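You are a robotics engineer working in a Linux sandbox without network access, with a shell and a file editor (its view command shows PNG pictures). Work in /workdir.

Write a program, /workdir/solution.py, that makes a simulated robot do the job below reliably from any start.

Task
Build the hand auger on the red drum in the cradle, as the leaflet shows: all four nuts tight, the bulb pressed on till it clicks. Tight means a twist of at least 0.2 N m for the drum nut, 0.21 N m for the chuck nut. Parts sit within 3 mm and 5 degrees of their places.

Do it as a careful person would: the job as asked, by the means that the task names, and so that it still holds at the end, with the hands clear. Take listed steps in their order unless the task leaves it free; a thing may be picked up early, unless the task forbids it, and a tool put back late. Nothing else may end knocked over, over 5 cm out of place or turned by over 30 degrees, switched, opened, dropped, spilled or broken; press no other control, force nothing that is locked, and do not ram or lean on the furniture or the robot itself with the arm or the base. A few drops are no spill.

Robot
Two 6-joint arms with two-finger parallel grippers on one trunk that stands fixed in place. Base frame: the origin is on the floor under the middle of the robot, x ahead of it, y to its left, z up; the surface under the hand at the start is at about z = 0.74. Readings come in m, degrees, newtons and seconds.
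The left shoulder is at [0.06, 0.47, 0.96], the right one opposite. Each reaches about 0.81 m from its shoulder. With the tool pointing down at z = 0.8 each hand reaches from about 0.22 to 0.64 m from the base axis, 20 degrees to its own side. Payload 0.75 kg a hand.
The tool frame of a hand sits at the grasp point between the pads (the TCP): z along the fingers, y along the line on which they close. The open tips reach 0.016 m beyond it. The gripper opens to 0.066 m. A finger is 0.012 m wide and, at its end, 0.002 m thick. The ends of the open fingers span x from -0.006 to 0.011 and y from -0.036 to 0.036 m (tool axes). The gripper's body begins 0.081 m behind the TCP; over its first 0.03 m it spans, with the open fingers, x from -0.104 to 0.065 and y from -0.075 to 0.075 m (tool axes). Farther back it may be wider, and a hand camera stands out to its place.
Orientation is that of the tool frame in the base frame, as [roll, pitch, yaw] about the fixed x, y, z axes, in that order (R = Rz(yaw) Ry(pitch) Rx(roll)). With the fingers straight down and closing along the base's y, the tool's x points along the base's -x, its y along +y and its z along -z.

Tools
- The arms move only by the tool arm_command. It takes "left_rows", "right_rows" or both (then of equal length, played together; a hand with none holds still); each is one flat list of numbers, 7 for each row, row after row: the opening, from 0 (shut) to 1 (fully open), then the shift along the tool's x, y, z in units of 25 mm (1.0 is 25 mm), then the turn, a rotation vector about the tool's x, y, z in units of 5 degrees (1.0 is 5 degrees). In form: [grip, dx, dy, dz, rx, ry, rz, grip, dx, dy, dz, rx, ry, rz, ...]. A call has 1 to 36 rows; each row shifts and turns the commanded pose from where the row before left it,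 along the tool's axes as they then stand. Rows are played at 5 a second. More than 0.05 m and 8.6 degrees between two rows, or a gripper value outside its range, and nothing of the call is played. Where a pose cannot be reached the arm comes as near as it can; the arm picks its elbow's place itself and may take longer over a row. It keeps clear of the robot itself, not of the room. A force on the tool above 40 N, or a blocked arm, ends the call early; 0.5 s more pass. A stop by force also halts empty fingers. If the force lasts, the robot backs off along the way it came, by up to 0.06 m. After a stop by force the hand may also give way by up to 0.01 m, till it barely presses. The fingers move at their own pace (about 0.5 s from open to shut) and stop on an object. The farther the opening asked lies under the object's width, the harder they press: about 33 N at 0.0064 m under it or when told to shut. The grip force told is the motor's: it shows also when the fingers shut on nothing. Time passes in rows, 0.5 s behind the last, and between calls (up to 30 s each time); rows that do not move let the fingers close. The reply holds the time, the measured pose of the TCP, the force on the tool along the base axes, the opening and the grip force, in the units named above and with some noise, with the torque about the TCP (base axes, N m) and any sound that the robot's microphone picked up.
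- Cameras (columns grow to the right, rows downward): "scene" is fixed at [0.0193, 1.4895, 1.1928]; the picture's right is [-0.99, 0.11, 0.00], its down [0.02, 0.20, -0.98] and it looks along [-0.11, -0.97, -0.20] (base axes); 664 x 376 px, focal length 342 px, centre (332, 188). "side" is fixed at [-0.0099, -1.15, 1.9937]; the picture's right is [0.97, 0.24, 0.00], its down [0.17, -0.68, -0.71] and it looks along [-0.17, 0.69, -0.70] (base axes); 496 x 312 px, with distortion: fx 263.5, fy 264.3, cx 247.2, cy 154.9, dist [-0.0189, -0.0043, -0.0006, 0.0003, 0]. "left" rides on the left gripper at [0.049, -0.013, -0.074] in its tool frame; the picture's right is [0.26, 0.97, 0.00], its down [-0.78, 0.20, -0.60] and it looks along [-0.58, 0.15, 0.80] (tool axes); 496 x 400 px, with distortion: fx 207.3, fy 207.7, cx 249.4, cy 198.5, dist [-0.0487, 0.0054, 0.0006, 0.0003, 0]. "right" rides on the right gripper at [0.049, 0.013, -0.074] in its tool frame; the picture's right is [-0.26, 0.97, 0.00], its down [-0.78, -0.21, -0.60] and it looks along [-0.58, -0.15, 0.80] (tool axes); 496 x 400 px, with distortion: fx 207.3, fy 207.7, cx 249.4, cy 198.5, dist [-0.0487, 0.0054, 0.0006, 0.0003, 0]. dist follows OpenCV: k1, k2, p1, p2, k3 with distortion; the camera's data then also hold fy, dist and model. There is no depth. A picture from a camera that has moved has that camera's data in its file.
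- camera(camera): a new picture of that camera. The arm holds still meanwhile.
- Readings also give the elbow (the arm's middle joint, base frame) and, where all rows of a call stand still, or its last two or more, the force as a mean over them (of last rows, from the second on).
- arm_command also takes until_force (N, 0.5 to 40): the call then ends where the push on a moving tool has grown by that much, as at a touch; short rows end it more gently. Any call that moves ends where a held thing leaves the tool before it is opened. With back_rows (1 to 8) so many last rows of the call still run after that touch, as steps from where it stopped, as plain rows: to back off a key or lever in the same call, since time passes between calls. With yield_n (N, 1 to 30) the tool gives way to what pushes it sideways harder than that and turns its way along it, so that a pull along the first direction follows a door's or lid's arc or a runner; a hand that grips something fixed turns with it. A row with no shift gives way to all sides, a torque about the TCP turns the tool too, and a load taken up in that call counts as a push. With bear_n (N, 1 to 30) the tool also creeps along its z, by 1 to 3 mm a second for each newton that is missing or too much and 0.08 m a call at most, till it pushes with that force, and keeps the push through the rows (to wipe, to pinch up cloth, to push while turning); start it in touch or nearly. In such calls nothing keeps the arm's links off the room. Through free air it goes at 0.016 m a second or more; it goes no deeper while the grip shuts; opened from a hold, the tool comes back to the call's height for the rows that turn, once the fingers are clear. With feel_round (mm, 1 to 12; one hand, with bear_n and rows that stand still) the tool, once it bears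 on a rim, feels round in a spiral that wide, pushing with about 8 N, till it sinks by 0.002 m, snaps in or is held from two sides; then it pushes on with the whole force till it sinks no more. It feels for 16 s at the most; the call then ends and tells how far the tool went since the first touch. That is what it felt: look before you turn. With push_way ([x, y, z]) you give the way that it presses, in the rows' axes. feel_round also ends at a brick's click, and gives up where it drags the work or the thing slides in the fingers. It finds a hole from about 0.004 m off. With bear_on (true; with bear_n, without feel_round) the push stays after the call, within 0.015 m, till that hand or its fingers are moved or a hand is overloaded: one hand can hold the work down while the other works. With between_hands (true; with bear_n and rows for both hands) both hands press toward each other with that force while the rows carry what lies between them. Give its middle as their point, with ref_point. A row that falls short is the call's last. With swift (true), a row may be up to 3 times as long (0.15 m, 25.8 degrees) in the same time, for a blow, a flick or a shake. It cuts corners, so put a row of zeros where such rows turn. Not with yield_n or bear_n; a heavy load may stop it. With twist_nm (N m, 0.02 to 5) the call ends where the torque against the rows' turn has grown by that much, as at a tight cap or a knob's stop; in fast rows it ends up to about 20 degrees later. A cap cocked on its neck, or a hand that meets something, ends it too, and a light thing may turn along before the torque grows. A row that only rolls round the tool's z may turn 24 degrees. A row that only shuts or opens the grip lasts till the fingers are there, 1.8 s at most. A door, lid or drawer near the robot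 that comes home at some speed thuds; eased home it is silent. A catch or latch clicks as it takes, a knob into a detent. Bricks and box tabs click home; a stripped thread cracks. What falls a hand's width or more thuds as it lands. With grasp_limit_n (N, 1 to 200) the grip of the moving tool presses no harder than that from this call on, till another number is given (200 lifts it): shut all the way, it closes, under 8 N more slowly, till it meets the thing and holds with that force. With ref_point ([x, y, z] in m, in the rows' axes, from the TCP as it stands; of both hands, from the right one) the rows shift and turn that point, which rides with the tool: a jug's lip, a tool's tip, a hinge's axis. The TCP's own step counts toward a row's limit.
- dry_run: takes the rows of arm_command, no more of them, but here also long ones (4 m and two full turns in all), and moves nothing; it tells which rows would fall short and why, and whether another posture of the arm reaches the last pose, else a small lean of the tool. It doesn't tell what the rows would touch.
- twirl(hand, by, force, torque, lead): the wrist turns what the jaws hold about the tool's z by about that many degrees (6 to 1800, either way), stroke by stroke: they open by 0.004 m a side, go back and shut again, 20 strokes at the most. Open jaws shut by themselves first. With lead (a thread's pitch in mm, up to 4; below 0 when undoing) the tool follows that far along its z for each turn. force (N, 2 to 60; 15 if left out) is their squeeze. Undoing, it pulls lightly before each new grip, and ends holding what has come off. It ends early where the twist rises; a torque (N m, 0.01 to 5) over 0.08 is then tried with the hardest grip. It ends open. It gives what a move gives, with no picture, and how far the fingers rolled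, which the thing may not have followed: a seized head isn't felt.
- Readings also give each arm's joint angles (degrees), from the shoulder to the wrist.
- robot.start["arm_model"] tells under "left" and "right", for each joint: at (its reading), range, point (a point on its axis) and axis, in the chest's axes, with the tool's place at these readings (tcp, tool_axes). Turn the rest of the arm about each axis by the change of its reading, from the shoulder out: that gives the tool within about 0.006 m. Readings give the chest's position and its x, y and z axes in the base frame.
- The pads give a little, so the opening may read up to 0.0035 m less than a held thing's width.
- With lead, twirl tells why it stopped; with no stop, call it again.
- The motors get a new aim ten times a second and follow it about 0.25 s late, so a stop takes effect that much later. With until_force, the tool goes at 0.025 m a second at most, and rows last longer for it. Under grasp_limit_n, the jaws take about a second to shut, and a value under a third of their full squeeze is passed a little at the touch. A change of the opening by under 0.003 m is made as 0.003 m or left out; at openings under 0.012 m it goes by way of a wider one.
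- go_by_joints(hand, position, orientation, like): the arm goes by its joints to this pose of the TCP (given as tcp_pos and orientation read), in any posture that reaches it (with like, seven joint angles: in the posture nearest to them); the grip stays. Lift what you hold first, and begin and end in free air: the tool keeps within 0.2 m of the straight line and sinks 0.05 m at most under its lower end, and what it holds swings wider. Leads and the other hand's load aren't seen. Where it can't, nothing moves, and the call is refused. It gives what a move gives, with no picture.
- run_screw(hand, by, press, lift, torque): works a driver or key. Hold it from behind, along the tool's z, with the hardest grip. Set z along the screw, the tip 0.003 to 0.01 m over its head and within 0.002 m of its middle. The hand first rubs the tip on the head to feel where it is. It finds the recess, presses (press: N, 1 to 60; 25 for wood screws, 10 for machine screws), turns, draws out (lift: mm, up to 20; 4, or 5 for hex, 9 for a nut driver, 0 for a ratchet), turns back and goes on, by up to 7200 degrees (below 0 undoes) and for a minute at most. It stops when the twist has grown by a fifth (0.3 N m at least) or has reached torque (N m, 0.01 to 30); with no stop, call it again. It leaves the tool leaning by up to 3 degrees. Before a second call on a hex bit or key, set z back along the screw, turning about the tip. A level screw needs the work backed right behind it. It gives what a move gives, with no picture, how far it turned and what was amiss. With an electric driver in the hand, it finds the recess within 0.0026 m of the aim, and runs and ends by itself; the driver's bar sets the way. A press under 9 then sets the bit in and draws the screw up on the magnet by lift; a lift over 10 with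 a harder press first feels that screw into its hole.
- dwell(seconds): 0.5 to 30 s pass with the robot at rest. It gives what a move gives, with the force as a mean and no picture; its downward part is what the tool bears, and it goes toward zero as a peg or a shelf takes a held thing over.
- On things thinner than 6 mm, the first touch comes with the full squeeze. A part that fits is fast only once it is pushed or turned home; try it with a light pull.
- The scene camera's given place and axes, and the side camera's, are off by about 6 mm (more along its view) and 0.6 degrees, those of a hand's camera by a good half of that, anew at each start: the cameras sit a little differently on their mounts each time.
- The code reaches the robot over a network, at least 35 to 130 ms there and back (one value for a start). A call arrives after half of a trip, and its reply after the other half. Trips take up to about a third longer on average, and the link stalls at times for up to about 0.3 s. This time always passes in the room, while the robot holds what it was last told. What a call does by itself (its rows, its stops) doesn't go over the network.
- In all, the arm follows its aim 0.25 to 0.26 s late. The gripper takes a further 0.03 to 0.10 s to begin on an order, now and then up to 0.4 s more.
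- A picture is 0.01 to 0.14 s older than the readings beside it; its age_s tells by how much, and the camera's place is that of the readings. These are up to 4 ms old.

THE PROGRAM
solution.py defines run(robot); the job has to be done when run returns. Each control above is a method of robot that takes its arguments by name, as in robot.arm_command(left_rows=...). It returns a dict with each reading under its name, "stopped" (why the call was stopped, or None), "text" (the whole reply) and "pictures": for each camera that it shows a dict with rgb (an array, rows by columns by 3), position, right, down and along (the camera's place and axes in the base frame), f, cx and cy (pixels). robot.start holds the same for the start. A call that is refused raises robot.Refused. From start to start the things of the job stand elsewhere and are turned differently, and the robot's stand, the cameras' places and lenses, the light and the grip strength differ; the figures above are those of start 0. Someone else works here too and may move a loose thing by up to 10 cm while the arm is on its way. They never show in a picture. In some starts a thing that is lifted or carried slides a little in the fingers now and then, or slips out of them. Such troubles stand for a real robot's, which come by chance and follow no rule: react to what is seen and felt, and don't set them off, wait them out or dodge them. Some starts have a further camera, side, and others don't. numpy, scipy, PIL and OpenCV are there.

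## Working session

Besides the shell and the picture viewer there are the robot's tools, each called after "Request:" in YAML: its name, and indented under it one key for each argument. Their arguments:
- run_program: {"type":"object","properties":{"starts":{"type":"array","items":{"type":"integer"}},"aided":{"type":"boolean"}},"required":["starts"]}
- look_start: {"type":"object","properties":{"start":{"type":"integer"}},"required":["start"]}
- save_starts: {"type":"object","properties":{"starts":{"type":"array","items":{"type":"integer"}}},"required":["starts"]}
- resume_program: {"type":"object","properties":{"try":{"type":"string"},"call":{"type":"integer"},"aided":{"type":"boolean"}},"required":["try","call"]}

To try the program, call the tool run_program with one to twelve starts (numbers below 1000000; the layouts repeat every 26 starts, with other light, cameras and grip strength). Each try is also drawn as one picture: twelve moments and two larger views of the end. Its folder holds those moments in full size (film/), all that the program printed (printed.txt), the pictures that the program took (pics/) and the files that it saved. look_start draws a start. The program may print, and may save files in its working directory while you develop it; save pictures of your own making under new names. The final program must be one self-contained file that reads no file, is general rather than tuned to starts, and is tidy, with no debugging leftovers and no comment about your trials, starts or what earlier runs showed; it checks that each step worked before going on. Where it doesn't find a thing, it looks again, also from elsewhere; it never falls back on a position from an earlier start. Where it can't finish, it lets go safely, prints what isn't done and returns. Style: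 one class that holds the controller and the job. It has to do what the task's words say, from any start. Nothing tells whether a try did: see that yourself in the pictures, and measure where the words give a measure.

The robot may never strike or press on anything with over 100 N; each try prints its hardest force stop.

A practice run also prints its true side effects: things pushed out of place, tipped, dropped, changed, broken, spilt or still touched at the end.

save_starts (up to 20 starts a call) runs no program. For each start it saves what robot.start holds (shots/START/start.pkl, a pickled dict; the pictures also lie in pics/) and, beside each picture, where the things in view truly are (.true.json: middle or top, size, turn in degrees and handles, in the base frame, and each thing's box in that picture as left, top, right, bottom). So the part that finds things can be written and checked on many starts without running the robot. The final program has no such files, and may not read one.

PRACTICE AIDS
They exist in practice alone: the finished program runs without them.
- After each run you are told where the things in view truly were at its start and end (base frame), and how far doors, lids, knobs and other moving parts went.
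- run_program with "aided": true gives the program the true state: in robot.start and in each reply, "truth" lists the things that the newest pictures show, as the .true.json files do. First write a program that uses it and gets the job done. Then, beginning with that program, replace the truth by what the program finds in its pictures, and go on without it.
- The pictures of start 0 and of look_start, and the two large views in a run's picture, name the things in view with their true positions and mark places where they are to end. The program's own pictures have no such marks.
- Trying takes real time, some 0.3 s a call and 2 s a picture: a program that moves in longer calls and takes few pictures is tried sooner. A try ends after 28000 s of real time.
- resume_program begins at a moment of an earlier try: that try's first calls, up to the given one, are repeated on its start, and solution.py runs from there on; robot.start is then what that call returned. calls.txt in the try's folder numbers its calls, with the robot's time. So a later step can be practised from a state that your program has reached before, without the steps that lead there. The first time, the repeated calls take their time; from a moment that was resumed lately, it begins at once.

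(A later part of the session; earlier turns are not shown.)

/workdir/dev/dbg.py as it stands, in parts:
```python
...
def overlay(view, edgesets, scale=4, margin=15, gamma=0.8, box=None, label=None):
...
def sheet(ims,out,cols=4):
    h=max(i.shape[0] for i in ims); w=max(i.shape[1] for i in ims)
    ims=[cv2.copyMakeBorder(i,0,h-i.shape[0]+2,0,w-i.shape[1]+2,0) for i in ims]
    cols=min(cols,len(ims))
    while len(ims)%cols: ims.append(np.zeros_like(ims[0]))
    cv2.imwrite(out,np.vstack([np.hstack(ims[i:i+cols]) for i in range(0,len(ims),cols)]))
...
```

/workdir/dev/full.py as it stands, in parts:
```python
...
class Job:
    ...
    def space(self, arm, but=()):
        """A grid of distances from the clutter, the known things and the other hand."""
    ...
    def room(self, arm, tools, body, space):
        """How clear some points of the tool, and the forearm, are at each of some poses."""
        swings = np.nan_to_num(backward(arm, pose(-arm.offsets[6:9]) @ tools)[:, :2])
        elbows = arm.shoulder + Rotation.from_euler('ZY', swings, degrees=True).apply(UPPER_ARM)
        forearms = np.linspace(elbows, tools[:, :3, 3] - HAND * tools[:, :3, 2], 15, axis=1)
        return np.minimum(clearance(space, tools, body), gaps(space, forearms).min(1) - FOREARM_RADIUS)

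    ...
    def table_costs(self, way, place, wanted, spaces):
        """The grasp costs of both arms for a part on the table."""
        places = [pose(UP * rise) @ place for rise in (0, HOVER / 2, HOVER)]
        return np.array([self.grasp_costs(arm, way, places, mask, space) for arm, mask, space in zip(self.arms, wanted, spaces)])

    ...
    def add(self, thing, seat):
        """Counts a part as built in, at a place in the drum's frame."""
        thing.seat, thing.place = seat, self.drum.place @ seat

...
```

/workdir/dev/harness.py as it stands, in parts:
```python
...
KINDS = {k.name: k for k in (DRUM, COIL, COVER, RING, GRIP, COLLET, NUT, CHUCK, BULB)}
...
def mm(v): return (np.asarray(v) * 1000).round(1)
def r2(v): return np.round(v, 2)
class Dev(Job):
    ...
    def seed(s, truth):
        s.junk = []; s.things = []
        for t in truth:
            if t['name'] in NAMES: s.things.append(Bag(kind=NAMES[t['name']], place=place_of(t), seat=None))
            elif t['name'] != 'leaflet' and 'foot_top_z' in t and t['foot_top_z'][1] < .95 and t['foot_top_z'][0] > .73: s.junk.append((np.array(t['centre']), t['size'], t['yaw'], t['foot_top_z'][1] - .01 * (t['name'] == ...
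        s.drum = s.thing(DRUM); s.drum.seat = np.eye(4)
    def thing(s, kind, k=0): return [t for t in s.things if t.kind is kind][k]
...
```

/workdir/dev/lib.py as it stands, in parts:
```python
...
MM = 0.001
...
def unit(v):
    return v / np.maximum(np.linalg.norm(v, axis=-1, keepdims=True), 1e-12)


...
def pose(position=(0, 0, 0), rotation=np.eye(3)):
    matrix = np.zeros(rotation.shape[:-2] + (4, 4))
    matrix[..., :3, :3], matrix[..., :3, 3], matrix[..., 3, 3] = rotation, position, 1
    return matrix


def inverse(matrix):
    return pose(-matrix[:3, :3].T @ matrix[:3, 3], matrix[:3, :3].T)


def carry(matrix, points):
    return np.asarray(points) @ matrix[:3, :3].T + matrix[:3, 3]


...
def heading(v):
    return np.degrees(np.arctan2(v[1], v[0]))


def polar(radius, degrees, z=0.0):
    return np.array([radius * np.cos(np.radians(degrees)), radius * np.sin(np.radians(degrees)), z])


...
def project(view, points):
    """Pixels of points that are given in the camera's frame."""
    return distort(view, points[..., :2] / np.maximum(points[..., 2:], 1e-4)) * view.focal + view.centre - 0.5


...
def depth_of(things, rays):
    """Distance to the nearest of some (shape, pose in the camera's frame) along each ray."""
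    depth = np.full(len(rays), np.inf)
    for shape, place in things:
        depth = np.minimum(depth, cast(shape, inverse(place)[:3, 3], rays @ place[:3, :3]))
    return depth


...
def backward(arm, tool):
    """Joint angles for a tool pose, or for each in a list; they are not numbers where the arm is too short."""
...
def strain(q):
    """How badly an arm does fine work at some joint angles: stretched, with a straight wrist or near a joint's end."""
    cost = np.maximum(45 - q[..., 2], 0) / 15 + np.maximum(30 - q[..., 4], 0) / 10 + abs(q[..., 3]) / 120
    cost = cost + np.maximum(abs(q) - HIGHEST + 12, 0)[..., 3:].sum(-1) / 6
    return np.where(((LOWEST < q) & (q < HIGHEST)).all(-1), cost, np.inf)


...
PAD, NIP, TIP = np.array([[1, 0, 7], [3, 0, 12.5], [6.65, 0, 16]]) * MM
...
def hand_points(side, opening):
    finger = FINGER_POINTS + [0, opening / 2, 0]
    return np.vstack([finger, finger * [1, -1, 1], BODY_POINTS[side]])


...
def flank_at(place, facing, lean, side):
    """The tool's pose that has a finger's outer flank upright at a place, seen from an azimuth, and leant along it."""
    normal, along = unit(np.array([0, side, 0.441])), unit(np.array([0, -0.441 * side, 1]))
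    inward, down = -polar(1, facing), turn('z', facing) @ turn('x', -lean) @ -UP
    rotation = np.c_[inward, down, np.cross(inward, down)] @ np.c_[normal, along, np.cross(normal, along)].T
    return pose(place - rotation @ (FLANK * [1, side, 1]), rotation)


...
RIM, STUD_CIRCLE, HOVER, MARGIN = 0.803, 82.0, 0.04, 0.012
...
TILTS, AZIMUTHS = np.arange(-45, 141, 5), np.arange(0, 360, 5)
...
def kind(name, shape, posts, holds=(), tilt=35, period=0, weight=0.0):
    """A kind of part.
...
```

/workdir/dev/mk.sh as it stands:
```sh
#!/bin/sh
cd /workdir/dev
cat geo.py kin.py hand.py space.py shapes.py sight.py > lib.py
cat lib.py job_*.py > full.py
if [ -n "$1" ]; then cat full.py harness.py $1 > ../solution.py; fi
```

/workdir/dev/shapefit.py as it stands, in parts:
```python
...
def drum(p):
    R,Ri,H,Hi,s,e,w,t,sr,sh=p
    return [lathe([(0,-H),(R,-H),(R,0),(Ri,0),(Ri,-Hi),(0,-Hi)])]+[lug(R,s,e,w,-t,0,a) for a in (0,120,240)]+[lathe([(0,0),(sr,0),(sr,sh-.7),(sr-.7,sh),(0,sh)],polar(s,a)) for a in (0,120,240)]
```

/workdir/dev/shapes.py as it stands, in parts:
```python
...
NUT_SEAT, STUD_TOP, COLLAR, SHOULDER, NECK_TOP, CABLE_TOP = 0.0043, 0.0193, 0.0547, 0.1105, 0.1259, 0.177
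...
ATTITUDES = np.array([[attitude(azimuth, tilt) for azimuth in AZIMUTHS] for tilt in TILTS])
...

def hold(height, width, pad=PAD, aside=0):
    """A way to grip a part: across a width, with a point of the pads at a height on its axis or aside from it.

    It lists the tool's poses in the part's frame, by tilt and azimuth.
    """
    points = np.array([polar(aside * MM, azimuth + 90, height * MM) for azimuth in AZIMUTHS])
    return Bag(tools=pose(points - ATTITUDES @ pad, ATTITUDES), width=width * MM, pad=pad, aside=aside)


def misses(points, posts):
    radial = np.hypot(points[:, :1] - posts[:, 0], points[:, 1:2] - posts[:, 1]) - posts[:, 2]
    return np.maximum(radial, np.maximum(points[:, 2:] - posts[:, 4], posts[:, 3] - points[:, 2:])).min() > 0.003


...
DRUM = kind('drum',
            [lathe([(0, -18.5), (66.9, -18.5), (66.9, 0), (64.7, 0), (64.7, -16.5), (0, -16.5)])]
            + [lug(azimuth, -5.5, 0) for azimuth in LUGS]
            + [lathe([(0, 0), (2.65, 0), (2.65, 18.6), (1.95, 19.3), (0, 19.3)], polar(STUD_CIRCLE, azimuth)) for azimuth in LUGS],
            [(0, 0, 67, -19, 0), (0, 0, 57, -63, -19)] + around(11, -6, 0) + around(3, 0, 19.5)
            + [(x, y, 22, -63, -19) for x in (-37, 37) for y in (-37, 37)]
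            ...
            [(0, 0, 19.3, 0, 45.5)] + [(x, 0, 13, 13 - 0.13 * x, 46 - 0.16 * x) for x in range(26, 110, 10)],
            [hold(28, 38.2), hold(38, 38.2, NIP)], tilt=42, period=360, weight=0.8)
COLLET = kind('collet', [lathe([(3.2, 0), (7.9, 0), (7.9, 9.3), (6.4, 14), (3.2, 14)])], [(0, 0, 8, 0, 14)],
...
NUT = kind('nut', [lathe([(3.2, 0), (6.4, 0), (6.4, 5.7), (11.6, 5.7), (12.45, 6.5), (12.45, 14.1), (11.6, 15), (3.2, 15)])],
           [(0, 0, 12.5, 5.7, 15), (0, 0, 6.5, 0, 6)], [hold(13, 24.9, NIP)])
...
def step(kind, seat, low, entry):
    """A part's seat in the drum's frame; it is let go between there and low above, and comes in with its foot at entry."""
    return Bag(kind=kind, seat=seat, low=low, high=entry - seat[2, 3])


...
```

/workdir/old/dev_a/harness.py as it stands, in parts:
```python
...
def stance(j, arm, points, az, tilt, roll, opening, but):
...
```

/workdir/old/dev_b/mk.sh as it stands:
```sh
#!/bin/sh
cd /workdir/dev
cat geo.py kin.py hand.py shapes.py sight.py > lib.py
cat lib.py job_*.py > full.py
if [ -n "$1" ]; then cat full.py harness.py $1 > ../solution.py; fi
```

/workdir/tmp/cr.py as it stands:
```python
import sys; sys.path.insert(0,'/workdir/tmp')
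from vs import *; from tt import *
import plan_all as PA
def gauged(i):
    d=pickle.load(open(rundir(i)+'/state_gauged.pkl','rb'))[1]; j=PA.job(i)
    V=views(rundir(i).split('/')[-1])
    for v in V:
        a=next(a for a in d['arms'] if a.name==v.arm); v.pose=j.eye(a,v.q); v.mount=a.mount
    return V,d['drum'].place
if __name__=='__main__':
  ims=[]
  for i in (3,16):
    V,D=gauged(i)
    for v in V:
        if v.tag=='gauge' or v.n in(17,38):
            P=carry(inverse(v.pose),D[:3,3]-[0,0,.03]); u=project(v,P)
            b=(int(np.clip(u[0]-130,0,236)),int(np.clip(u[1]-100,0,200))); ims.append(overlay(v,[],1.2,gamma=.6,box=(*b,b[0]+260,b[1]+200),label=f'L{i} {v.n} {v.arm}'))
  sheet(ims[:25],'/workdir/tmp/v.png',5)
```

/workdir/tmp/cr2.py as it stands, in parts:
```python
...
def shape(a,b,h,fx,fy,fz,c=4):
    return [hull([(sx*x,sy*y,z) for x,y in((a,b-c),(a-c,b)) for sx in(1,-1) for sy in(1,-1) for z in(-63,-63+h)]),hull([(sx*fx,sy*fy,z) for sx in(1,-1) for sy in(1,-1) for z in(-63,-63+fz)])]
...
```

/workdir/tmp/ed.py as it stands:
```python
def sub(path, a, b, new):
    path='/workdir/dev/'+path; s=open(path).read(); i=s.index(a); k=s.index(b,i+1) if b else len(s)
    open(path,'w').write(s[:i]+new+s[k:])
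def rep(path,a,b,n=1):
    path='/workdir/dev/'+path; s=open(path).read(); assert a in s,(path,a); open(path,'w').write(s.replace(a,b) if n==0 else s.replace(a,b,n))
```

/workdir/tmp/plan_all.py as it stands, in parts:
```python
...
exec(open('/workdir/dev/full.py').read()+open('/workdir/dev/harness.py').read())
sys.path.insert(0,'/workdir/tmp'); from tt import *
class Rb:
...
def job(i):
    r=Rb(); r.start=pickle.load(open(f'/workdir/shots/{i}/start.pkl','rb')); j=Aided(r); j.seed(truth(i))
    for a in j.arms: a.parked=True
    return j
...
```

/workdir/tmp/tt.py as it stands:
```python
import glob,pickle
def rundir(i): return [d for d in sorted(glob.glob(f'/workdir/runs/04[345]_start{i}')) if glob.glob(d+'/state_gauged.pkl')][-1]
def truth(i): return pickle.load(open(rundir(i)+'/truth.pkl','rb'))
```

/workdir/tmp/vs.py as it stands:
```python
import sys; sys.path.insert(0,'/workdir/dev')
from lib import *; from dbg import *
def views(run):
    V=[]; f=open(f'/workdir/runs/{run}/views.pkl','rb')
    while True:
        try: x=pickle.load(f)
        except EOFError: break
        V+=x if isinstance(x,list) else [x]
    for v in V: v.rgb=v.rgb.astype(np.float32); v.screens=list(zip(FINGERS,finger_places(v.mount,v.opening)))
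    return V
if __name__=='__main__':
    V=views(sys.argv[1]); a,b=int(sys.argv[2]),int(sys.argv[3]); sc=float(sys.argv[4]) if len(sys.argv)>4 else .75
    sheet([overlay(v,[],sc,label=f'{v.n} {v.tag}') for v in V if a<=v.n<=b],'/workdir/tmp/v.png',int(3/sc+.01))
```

```bash
cd /workdir && export OMP_NUM_THREADS=1 OPENBLAS_NUM_THREADS=1; (python3 tmp/plan_all.py 1 2 3 4 5 6 8 9 10 11 12 13 > tmp/fa.txt 2>&1 &  python3 tmp/plan_all.py $(seq 14 25) > tmp/fb.txt 2>&1; wait); cat tmp/fa.txt tmp/fb.txt
```

```text
1 [0.53 0.15] [early nut inf FAIL] coi:l25(0) [early nut inf FAIL] cov:l45(1) nut:FAIL nut:l45(2) nut:r35(0) Rl45,48,1 C4l39[-72,-96] Rl65,48,-1 F1l25[-48,-75] Rl-135,-48,1 F1r39[67,40] rin:r40(4)>l35(1) gri:r40(4)>l25(1) col:r40(4)>l35(1) chu:l35(1) 2l25[47,-115] bul:l40(0) 29s
2 [0.53 0.1 ] coi:l25(0) cov:l35(1) nut:l35(2) nut:l35(1) nut:r35(0) Rl45,48,1 C6l45[-73,-91] Rl65,48,-1 F1l25[-47,-74] Rl-135,-48,1 F1r25[74,47] rin:l35(1) gri:r30(5)>l25(3) col:l35(1) chu:r55(2) 3l32[27,-105] bul:r55(2) 23s
3 [0.48 0.  ] coi:l30(0) cov:l45(1) nut:l40(2) nut:r35(1) nut:r25(0) Rl45,48,1 C6l45[-73,-91] Rr145,48,-1 F1l25[-47,-74] Rl-145,-48,1 F1r25[74,47] rin:r30(2) gri:r30(3) col:r40(1) chu:r40(0) 4r39[105,-9] bul:r40(0) 25s
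4 [0.53 0.1 ] [early ring inf FAIL] coi:l25(0) [early ring inf FAIL] cov:l45(1) nut:l40(2) nut:r30(3)>l35(0) nut:r35(0) Rl55,40,1 C6l45[-73,-91] Rl65,48,-1 F1l25[-47,-74] Rl-135,-48,1 F1r25[74,47] ring:FAIL gri:r35(5)>l40(2) col:l40(1) chu:l40(0) 3l32[28,-104] bul:r55(2) 22s
5 [0.42 0.15] coi:l25(0) cov:l45(1) nut:l35(0) nut:l30(0) nut:l35(0) Rl45,48,1 C1l25[-117,-144] Rl75,-48,-1 F2l25[-59,-86] Rl-145,-48,1 F1r25[74,47] rin:r50(2) gri:l35(2) col:l25(2) chu:r50(1) 1l25[79,-101] bul:r55(1) 21s
6 [0.48 0.2 ] coi:l25(0) cov:l30(1) nut:l35(2) nut:l35(0) nut:r40(0) Rl45,48,1 C2l25[-103,-130] Rl65,48,-1 F1l25[-58,-85] Rl-135,-48,1 F1l25[75,48] rin:l45(1) gri:l40(2) col:l30(1) chu:l35(0) 1l25[87,-93] bul:l45(2) 16s
8 [0.48 0.1 ] [early collet inf FAIL] coi:l25(0) [early collet inf FAIL] cov:l45(1) nut:r35(4)>l30(1) nut:r50(3) nut:r30(0) Rl45,48,1 C3l32[-82,-109] Rl75,-40,-1 F1l25[-54,-81] Rl-135,-48,1 F1r25[74,47] rin:l45(1) gri:l40(1) collet:FAIL chu:r50(1) 1l25[45,-129] bul:r55(1) 21s
9 [0.48 0.15] coi:l25(0) cov:l45(1) nut:l25(1) nut:l20(1) nut:r35(0) Rl45,48,1 C2l25[-90,-117] Rl75,-48,-1 F1l25[-58,-85] Rl-135,-48,1 F1r32[71,44] rin:l45(1) gri:r35(5)>l30(2) col:l35(1) chu:l30(0) 1l25[67,-113] bul:l40(0) 25s
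10 [ 0.48 -0.1 ] [early collet inf FAIL] coi:l50(1) [early collet inf FAIL] cov:r35(1) nut:r35(1) nut:r35(0) nut:r35(1) Rr-45,-40,-1 C3r32[109,82] Rr135,48,-1 F1l25[-47,-74] Rr-75,40,1 F1r25[84,57] rin:r50(2) gri:r35(1) collet:FAIL chu:r35(0) 1r25[129,-45] bul:r40(0) 20s
11 [0.47 0.2 ] [early ring inf l25(5)] coi:l25(0) cov:l45(1) nut:l35(1) nut:l30(1) nut:l30(0) Rl45,48,1 C2l25[-101,-128] Rl65,48,-1 F1l25[-58,-85] Rl-135,-48,1 F1l25[75,48] rin:l30(1) gri:r30(4)>l35(1) col:l40(2) chu:l35(0) 1l25[36,-144] bul:l10(1) 23s
12 [0.48 0.1 ] coi:l25(0) cov:l45(1) nut:l25(2) nut:r50(3) nut:r8(8)>l-35(2) Rl45,48,1 C3l32[-82,-109] Rl75,-40,-1 F1l25[-54,-81] Rl-135,-48,1 F1r25[74,47] rin:r45(1) gri:l40(1) col:r45(2) chu:l35(1) 1l25[45,-129] bul:l40(0) 21s
13 [0.48 0.05] coi:l25(0) cov:l35(1) nut:r45(3) nut:r40(2) nut:r30(0) Rl45,48,1 C4l39[-73,-100] Rr155,48,-1 F1l25[-46,-73] Rl-145,-48,1 F1r25[74,47] rin:l35(1) gri:r40(1) col:l40(1) chu:r40(0) 3l32[24,-114] bul:l35(0) 26s
14 [0.53 0.2 ] [early ring inf l25w(7)] [early grip inf FAIL] coi:l25(0) [early grip inf FAIL] cov:l45(1) nut:l15(1) nut:l20(1) nut:r45(1) Rl45,48,1 C3l39[-74,-101] Rl65,48,-1 F1l25[-49,-76] Rl-125,-48,1 F1l25[72,45] rin:l45(1) grip:FAIL col:r40(4)>l35(1) chu:l35(0) 1l25[66,-114] bul:l40(0) 25s
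15 [0.47 0.1 ] [early grip inf FAIL] [early bulb inf l30^(5)] coi:l25(0) [early grip inf FAIL] cov:l45(1) nut:l35(1) nut:l35(0) nut:r30(0) Rl45,48,1 C3l32[-82,-109] Rl75,-40,-1 F1l25[-54,-81] Rl-135,-48,1 F1r25[74,47] rin:r45(1) grip:FAIL col:r45(2) chu:l35(1) 1l25[45,-129] bul:l40(0) 20s
16 [0.53 0.05] coi:l30(0) cov:l40(1) nut:l40(2) nut:r45(2) nut:r30(0) roll:FAIL C9l45[-74,-83] Rl65,48,-1 F1l25[-45,-72] Rl-135,-48,1 F1r25[74,47] rin:l35(1) gri:r45(3) col:l35(1) chu:l40(0) 4l39[15,-99] bul:l40(0) 24s
17 [0.53 0.1 ] [early chuck inf l40^(5)] coi:l25(0) cov:l45(1) nut:l35(2) nut:r20(3)>l35(1) nut:r30(0) Rl55,40,1 C6l45[-73,-91] Rl65,48,-1 F1l25[-47,-74] Rl-135,-48,1 F1r25[74,47] rin:l35(1) gri:r25(4)>l25(2) col:r50(4) chu:l40(0) 3l32[28,-104] bul:r55(2) 28s
18 [0.47 0.15] coi:l25(0) cov:l45(1) nut:l35(1) nut:l45(2) nut:r35(0) Rl45,48,1 C2l25[-90,-117] Rl75,-48,-1 F1l25[-58,-85] Rl-135,-48,1 F1r32[71,44] rin:l45(1) gri:l45(3) col:r35(4)>l35(1) chu:r55(3) 1l25[70,-110] bul:l40(0) 24s
19 [0.47 0.  ] coi:l30(0) cov:l40(1) nut:r40(3) nut:l25(1) nut:r25(0) Rl45,48,1 C6l45[-73,-91] Rr145,48,-1 F1l25[-47,-74] Rl-145,-48,1 F1r25[74,47] rin:l35(1) gri:r35(1) col:r40(1) chu:r40(0) 4l39[8,-106] bul:r40(0) 18s
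20 [0.48 0.  ] coi:l30(0) cov:l40(1) nut:r40(2) nut:r35(1) nut:r25(0) Rl45,48,1 C6l45[-73,-91] Rr145,48,-1 F1l25[-47,-74] Rl-145,-48,1 F1r25[74,47] rin:r35(1) gri:r40(1) col:r30(1) chu:r40(0) 4r39[105,-9] bul:r40(0) 24s
21 [0.53 0.05] coi:l30(0) cov:l40(1) nut:r20(5)>l40(3) nut:l25(1) nut:r30(0) roll:FAIL C9l45[-73,-82] Rl65,48,-1 F1l25[-45,-72] Rl-135,-48,1 F1r25[74,47] rin:l35(1) gri:r45(1) col:r45(2) chu:r45(1) 4l39[15,-99] bul:l40(0) 21s
22 [0.53 0.15] coi:l25(0) cov:l45(1) nut:l35(2) nut:r35(3)>l35(1) nut:r35(0) Rl45,48,1 C4l39[-72,-96] Rl65,48,-1 F1l25[-48,-75] Rl-135,-48,1 F1r39[67,40] rin:l40(1) gri:r30(4)>l25(1) col:l35(1) chu:r40(3)>l35(0) 2l25[47,-115] bul:l40(0) 27s
23 [0.48 0.05] coi:l25(0) cov:l35(1) nut:r45(3) nut:r40(2) nut:r30(0) Rl45,48,1 C4l39[-73,-100] Rr155,48,-1 F1l25[-46,-73] Rl-145,-48,1 F1r25[74,47] rin:r40(1) gri:r40(1) col:l40(2) chu:l35(0) 3l32[24,-114] bul:l35(0) 24s
24 [0.48 0.  ] coi:l30(0) cov:l45(1) nut:r40(2) nut:r35(1) nut:r25(0) Rl45,48,1 C6l45[-73,-91] Rr145,48,-1 F1l25[-47,-74] Rl-145,-48,1 F1r25[74,47] rin:l35(1) gri:r35(1) col:r40(1) chu:r35(0) 4r39[105,-9] bul:r40(0) 25s
25 [0.58 0.  ] [early grip inf FAIL] coi:l45(1) [early grip inf FAIL] cov:l55(2) nut:r35(32)>r35(32)>r35(32)??? nut:l30(0) nut:r25(0) roll:FAIL pinch:FAIL Rr155,48,-1 F1l25[-46,-73] Rl-155,-48,1 F1r25[73,46] rin:l45(1) grip:FAIL col:r45(2) chu:r0(5)>r-40(1) 6l50[-6,-78] bul:r50(1) 40s
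```

```bash
cd /workdir && cat > tmp/dbg1.py <<'E'
from plan_all import *
for i,kn in ((14,'grip'),(15,'grip'),(25,'grip'),(8,'collet'),(10,'collet')):
    j=job(i); t=j.thing(KINDS[kn]); sp=[j.space(a,[t]) for a in j.arms]; print(i,kn,mm(t.place[:3,3]),r2(t.place[:3,2]),round(heading(t.place[:3,0])))
    for w in t.kind.holds:
        c=j.table_costs(w,t.place,[True,True],sp); print('  finite',(c<np.inf).sum(),c.min(),[(TILTS[a],AZIMUTHS[b]) for _,a,b in np.argwhere(c<np.inf)][:8])
        a=j.arms[1]; T=(t.place@w.tools).reshape(-1,4,4); s=strain(backward(a,T)); k=np.flatnonzero((s<np.inf)&(abs(T[:,2,1])<.2)); P=hand_points(-1,w.width+MARGIN); tip=P[:,2]>=-.005
        rb=j.room(a,T[k],P[~tip],sp[1]); rt=j.room(a,T[k],P[tip],sp[1]); o=np.argsort(-np.minimum(rb,rt+.002))[:6]
        print('   ',len(k),[(int(TILTS[k[m]//72]),int(AZIMUTHS[k[m]%72]),float(mm(rb[m])),float(mm(rt[m])),bool(np.broadcast_to(w.clear,w.tools.shape[:2]).ravel()[k[m]])) for m in o])
E
cd tmp && python3 dbg1.py
```

```text
14 grip [673.9 -73.2 740. ] [0. 0. 1.] 145
  finite 0 inf []
    22 [(50, 240, 27.1, 17.8, False), (50, 245, 27.1, 17.8, False), (50, 250, 27.1, 17.8, False), (50, 255, 27.1, 17.8, False), (55, 235, 18.3, 18.2, False), (55, 240, 18.3, 18.2, False)]
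  finite 0 inf []
    56 [(45, 245, 28.0, 28.0, False), (45, 250, 28.0, 28.0, False), (45, 240, 28.0, 28.0, False), (50, 240, 28.0, 28.0, False), (50, 235, 28.0, 28.0, False), (50, 230, 28.0, 28.0, False)]
15 grip [724.9 -89.2 740. ] [0. 0. 1.] -123
  finite 0 inf []
    0 []
  finite 0 inf []
    0 []
25 grip [ 724.7 -180.5  740. ] [0. 0. 1.] -92
  finite 0 inf []
    43 [(50, 115, 27.1, 17.8, False), (50, 110, 27.1, 17.8, False), (50, 105, 27.1, 17.8, False), (50, 120, 24.8, 17.8, False), (50, 100, 27.1, 17.8, False), (45, 115, 28.0, 17.6, False)]
  finite 0 inf []
    78 [(40, 115, 28.0, 28.0, False), (45, 100, 28.0, 28.0, False), (45, 105, 28.0, 28.0, False), (45, 110, 28.0, 28.0, False), (50, 95, 28.0, 28.0, False), (55, 95, 28.0, 28.0, False)]
8 collet [ 445.  -256.4  748. ] [-1.    0.05  0.  ] 177
  finite 0 inf []
    172 [(95, 350, 6.4, -1.2, True), (100, 350, 6.2, -1.2, True), (105, 350, 6.2, -1.2, True), (90, 350, 6.9, -1.3, True), (110, 350, 6.2, -1.3, True), (115, 350, 6.2, -1.4, True)]
10 collet [ 296.8 -374.3  748. ] [ 0.31 -0.95  0.  ] -72
  finite 0 inf []
    174 [(90, 10, 22.0, -1.9, True), (95, 10, 21.2, -2.2, True), (85, 10, 20.7, -2.3, True), (100, 10, 20.3, -2.5, True), (80, 10, 19.2, -2.7, True), (105, 10, 19.2, -2.7, True)]
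```

```bash
cd /workdir && python3 - <<'E'
import sys; sys.path.insert(0,'/workdir/tmp')
from ed import *
sub('shapes.py','def hold(','def misses','''def hold(height, width, pad=PAD, aside=0, out=0):
    """A way to grip a part: across a width, with a point of the pads at a height on its axis, aside from that or out along x.

    It lists the tool's poses in the part's frame, by tilt and azimuth.
    """
    points = np.array([polar(aside, azimuth + 90, height) + [out, 0, 0] for azimuth in AZIMUTHS]) * MM
    return Bag(tools=pose(points - ATTITUDES @ pad, ATTITUDES), width=width * MM, pad=pad, aside=aside)


''')
rep('shapes.py','hold(38, 38.2, NIP)]','hold(25, 22.6, out=55), hold(18, 22.6, out=95)]')
rep('harness.py',"        s.drum = s.thing(DRUM);","        s.things = [t for k, t in enumerate(s.things) if t.kind is NUT or not any(o.kind is t.kind for o in s.things[k + 1:])]\n        s.drum = s.thing(DRUM);")
E
dev/mk.sh; cat > tmp/dbg2.py <<'E'
from plan_all import *
print([[round(v*1000) for v in t['centre']] for t in truth(8) if t['name']=='cable collet'])
for i in (16,0,25):
    j=job(i); D=j.drum.place
    for t in j.parts[:5]: j.add(t,t.step.seat)
    t=j.parts[2]; top=carry(D,[.082,0,STUD_TOP]); print(i,top)
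    for a in j.arms:
      sp=j.space(a,[t])
      for span in ((-.011,.015),(-.006,.012),(0,.015),(-.011,.003)):
        ways=list(product(np.arange(-85,86,5),[s*l for s in(1,-1) for l in range(32,77,4)],(1,-1)))
        paths=np.array([[flank_at(top+polar(NUT.width/2,f)+polar(al,f-90),f,l,s) for al in np.sign(l)*np.array(span)] for f,l,s in ways])
        c=j.stance(a,paths,0,sp); o=np.argsort(c)[:5]; print(' ',a.name,span,(c<np.inf).sum(),[(*map(int,ways[k]),round(c[k],1)) for k in o if c[k]<np.inf])
E
cd tmp; python3 dbg2.py; python3 plan_all.py 14 15 8 10
```

```text
[[438, -256, 748]]
16 [0.61 0.05 0.82]
  left (-0.011, 0.015) 1 [(55, 44, 1, np.float64(2.4))]
  left (-0.006, 0.012) 12 [(60, 44, 1, np.float64(2.1)), (60, 40, 1, np.float64(2.1)), (50, 52, 1, np.float64(2.1)), (55, 44, 1, np.float64(2.1)), (65, 36, 1, np.float64(2.1))]
  left (0, 0.015) 15 [(65, 40, 1, np.float64(1.7)), (60, 44, 1, np.float64(1.7)), (55, 48, 1, np.float64(1.8)), (60, 40, 1, np.float64(1.9)), (55, 44, 1, np.float64(1.9))]
  left (-0.011, 0.003) 15 [(50, 48, 1, np.float64(2.0)), (45, 52, 1, np.float64(2.0)), (55, 44, 1, np.float64(2.1)), (45, 56, 1, np.float64(2.1)), (50, 44, 1, np.float64(2.1))]
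  right (-0.011, 0.015) 0 []
  right (-0.006, 0.012) 0 []
  right (0, 0.015) 0 []
  right (-0.011, 0.003) 0 []
0 [0.61 0.1  0.82]
  left (-0.011, 0.015) 28 [(40, 60, 1, np.float64(1.8)), (40, 56, 1, np.float64(1.8)), (50, 44, 1, np.float64(1.9)), (40, 60, -1, np.float64(1.9)), (40, 56, -1, np.float64(1.9))]
  left (-0.006, 0.012) 41 [(45, 48, 1, np.float64(1.7)), (40, 56, 1, np.float64(1.7)), (50, 40, 1, np.float64(1.7)), (40, 56, -1, np.float64(1.7)), (60, 32, -1, np.float64(1.7))]
  left (0, 0.015) 44 [(55, 40, 1, np.float64(1.4)), (65, 32, 1, np.float64(1.4)), (60, 36, 1, np.float64(1.5)), (50, 44, 1, np.float64(1.5)), (55, 36, 1, np.float64(1.5))]
  left (-0.011, 0.003) 44 [(40, 52, 1, np.float64(1.6)), (45, 44, 1, np.float64(1.7)), (40, 52, -1, np.float64(1.7)), (40, 48, 1, np.float64(1.7)), (50, 36, -1, np.float64(1.7))]
  right (-0.011, 0.015) 0 []
  right (-0.006, 0.012) 0 []
  right (0, 0.015) 0 []
  right (-0.011, 0.003) 0 []
25 [0.66 0.   0.82]
  left (-0.011, 0.015) 0 []
  left (-0.006, 0.012) 0 []
  left (0, 0.015) 0 []
  left (-0.011, 0.003) 0 []
  right (-0.011, 0.015) 0 []
  right (-0.006, 0.012) 0 []
  right (0, 0.015) 0 []
  right (-0.011, 0.003) 0 []
14 [0.53 0.2 ] [early ring inf l25w(7)] [early grip inf l50w(7)] coi:l25(0) cov:l45(1) nut:l15(2) nut:l20(1) nut:r45(1) Rl45,48,1 C3l39[-74,-101] Rl65,48,-1 F1l25[-49,-76] Rl-125,-48,1 F1l25[72,45] rin:l25(2) gri:l35(1) col:r40(4)>l35(1) chu:l35(0) 1l25[66,-114] bul:l40(0) 31s
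15 [0.47 0.1 ] [early grip inf r40w(6)] [early bulb inf l30^(5)] coi:l25(0) cov:l45(1) nut:l35(1) nut:l20(1) nut:r30(0) Rl45,48,1 C3l32[-82,-109] Rl75,-40,-1 F1l25[-54,-81] Rl-135,-48,1 F1r25[74,47] rin:r45(1) gri:r45(2) col:r45(2) chu:l35(1) 1l25[45,-129] bul:l40(0) 25s
8 [0.48 0.1 ] [early collet inf FAIL] coi:l25(0) [early collet inf FAIL] cov:l45(1) nut:r35(4)>l30(1) nut:r50(3) nut:r30(0) Rl45,48,1 C3l32[-82,-109] Rl75,-40,-1 F1l25[-54,-81] Rl-135,-48,1 F1r25[74,47] rin:l45(1) gri:l40(1) collet:FAIL chu:r50(1) 1l25[45,-129] bul:r55(1) 22s
10 [ 0.48 -0.1 ] [early collet inf FAIL] coi:l50(1) [early collet inf FAIL] cov:r35(1) nut:r35(1) nut:r35(0) nut:r35(1) Rr-45,-40,-1 C3r32[109,82] Rr135,48,-1 F1l25[-47,-74] Rr-75,40,1 F1r25[84,57] rin:r50(2) gri:r35(1) collet:FAIL chu:r35(0) 1r25[129,-45] bul:r40(0) 24s
```

```bash
cd /workdir && cat > tmp/crops.py <<'E'
import sys; sys.path.insert(0,'/workdir/tmp')
from cr import *
def crops(cases,half=45,n=3,cols=6,scale=2.9):
  ims=[]
  for i,p in cases:
    V,D=gauged(i); c=[]
    for v in V:
        if v.tag=='cam': continue
        P=carry(inverse(v.pose),np.array([*p,.748])); u=project(v,P)
        if P[2]>0 and 30<u[0]<466 and 30<u[1]<370 and np.isinf(depth_of(v.screens+[(DRUM.shape,inverse(v.pose)@D)],unit(P)[None]))[0]: c.append((P[2],v,u))
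    c.sort(key=lambda x:x[0])
    for _,v,u in c[:n]:
        b=(int(np.clip(u[0]-half,0,496-2*half)),int(np.clip(u[1]-half,0,400-2*half))); ims.append(overlay(v,[],scale,box=(*b,b[0]+2*half,b[1]+2*half),label=f'L{i} {v.n} {v.arm}'))
  sheet(ims,'/workdir/tmp/v.png',cols)
if __name__=='__main__': crops(((8,(.438,-.256)),(10,(.299,-.381)),(12,(.468,-.025)),(25,(.549,-.24)),(3,(.468,-.32)),(4,(.333,-.176)),(4,(.313,-.113)),(5,(.384,.022))))
E
python3 tmp/crops.py; python3 - <<'E'
import sys; sys.path.insert(0,'/workdir/tmp')
from tt import *
for i in range(26):
    for t in truth(i):
        if t.get('tilt',0)>1 and t['name']!='leaflet': print(i,t)
print([t for t in truth(8) if 'board' in t['name']])
E
```

```text
3 {'name': 'drum nut', 'centre': [0.353, -0.201, 0.757], 'size': [0.025, 0.025, 0.015], 'yaw': -98.0, 'tilt': 4, 'foot_top_z': [0.748, 0.766]}
4 {'name': 'drum nut', 'centre': [0.333, -0.176, 0.749], 'size': [0.025, 0.025, 0.015], 'yaw': -163.0, 'tilt': 15, 'foot_top_z': [0.738, 0.76]}
8 {'name': 'cable collet', 'centre': [0.438, -0.256, 0.748], 'size': [0.016, 0.016, 0.014], 'yaw': 177.0, 'tilt': 90, 'foot_top_z': [0.738, 0.758]}
10 {'name': 'cable collet', 'centre': [0.299, -0.381, 0.748], 'size': [0.016, 0.016, 0.014], 'yaw': -72.0, 'tilt': 90, 'foot_top_z': [0.738, 0.757]}
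12 {'name': 'drum nut', 'centre': [0.468, -0.025, 0.752], 'size': [0.025, 0.025, 0.015], 'yaw': -11.0, 'tilt': 77, 'foot_top_z': [0.736, 0.769]}
25 {'name': 'chuck nut', 'centre': [0.549, -0.24, 0.756], 'size': [0.032, 0.032, 0.036], 'yaw': 94.0, 'tilt': 90, 'foot_top_z': [0.738, 0.774]}
[{'name': 'sleeve board', 'centre': [0.385, -0.4, 0.751], 'size': [0.21, 0.116, 0.023], 'yaw': -90.0, 'tilt': 0, 'foot_top_z': [0.74, 0.763]}, {'name': 'auger parts board', 'centre': [0.455, -0.155, 0.749], 'size': [0.17, 0.116, 0.019], 'yaw': -85.0, 'tilt': 0, 'foot_top_z': [0.74, 0.759]}]
```

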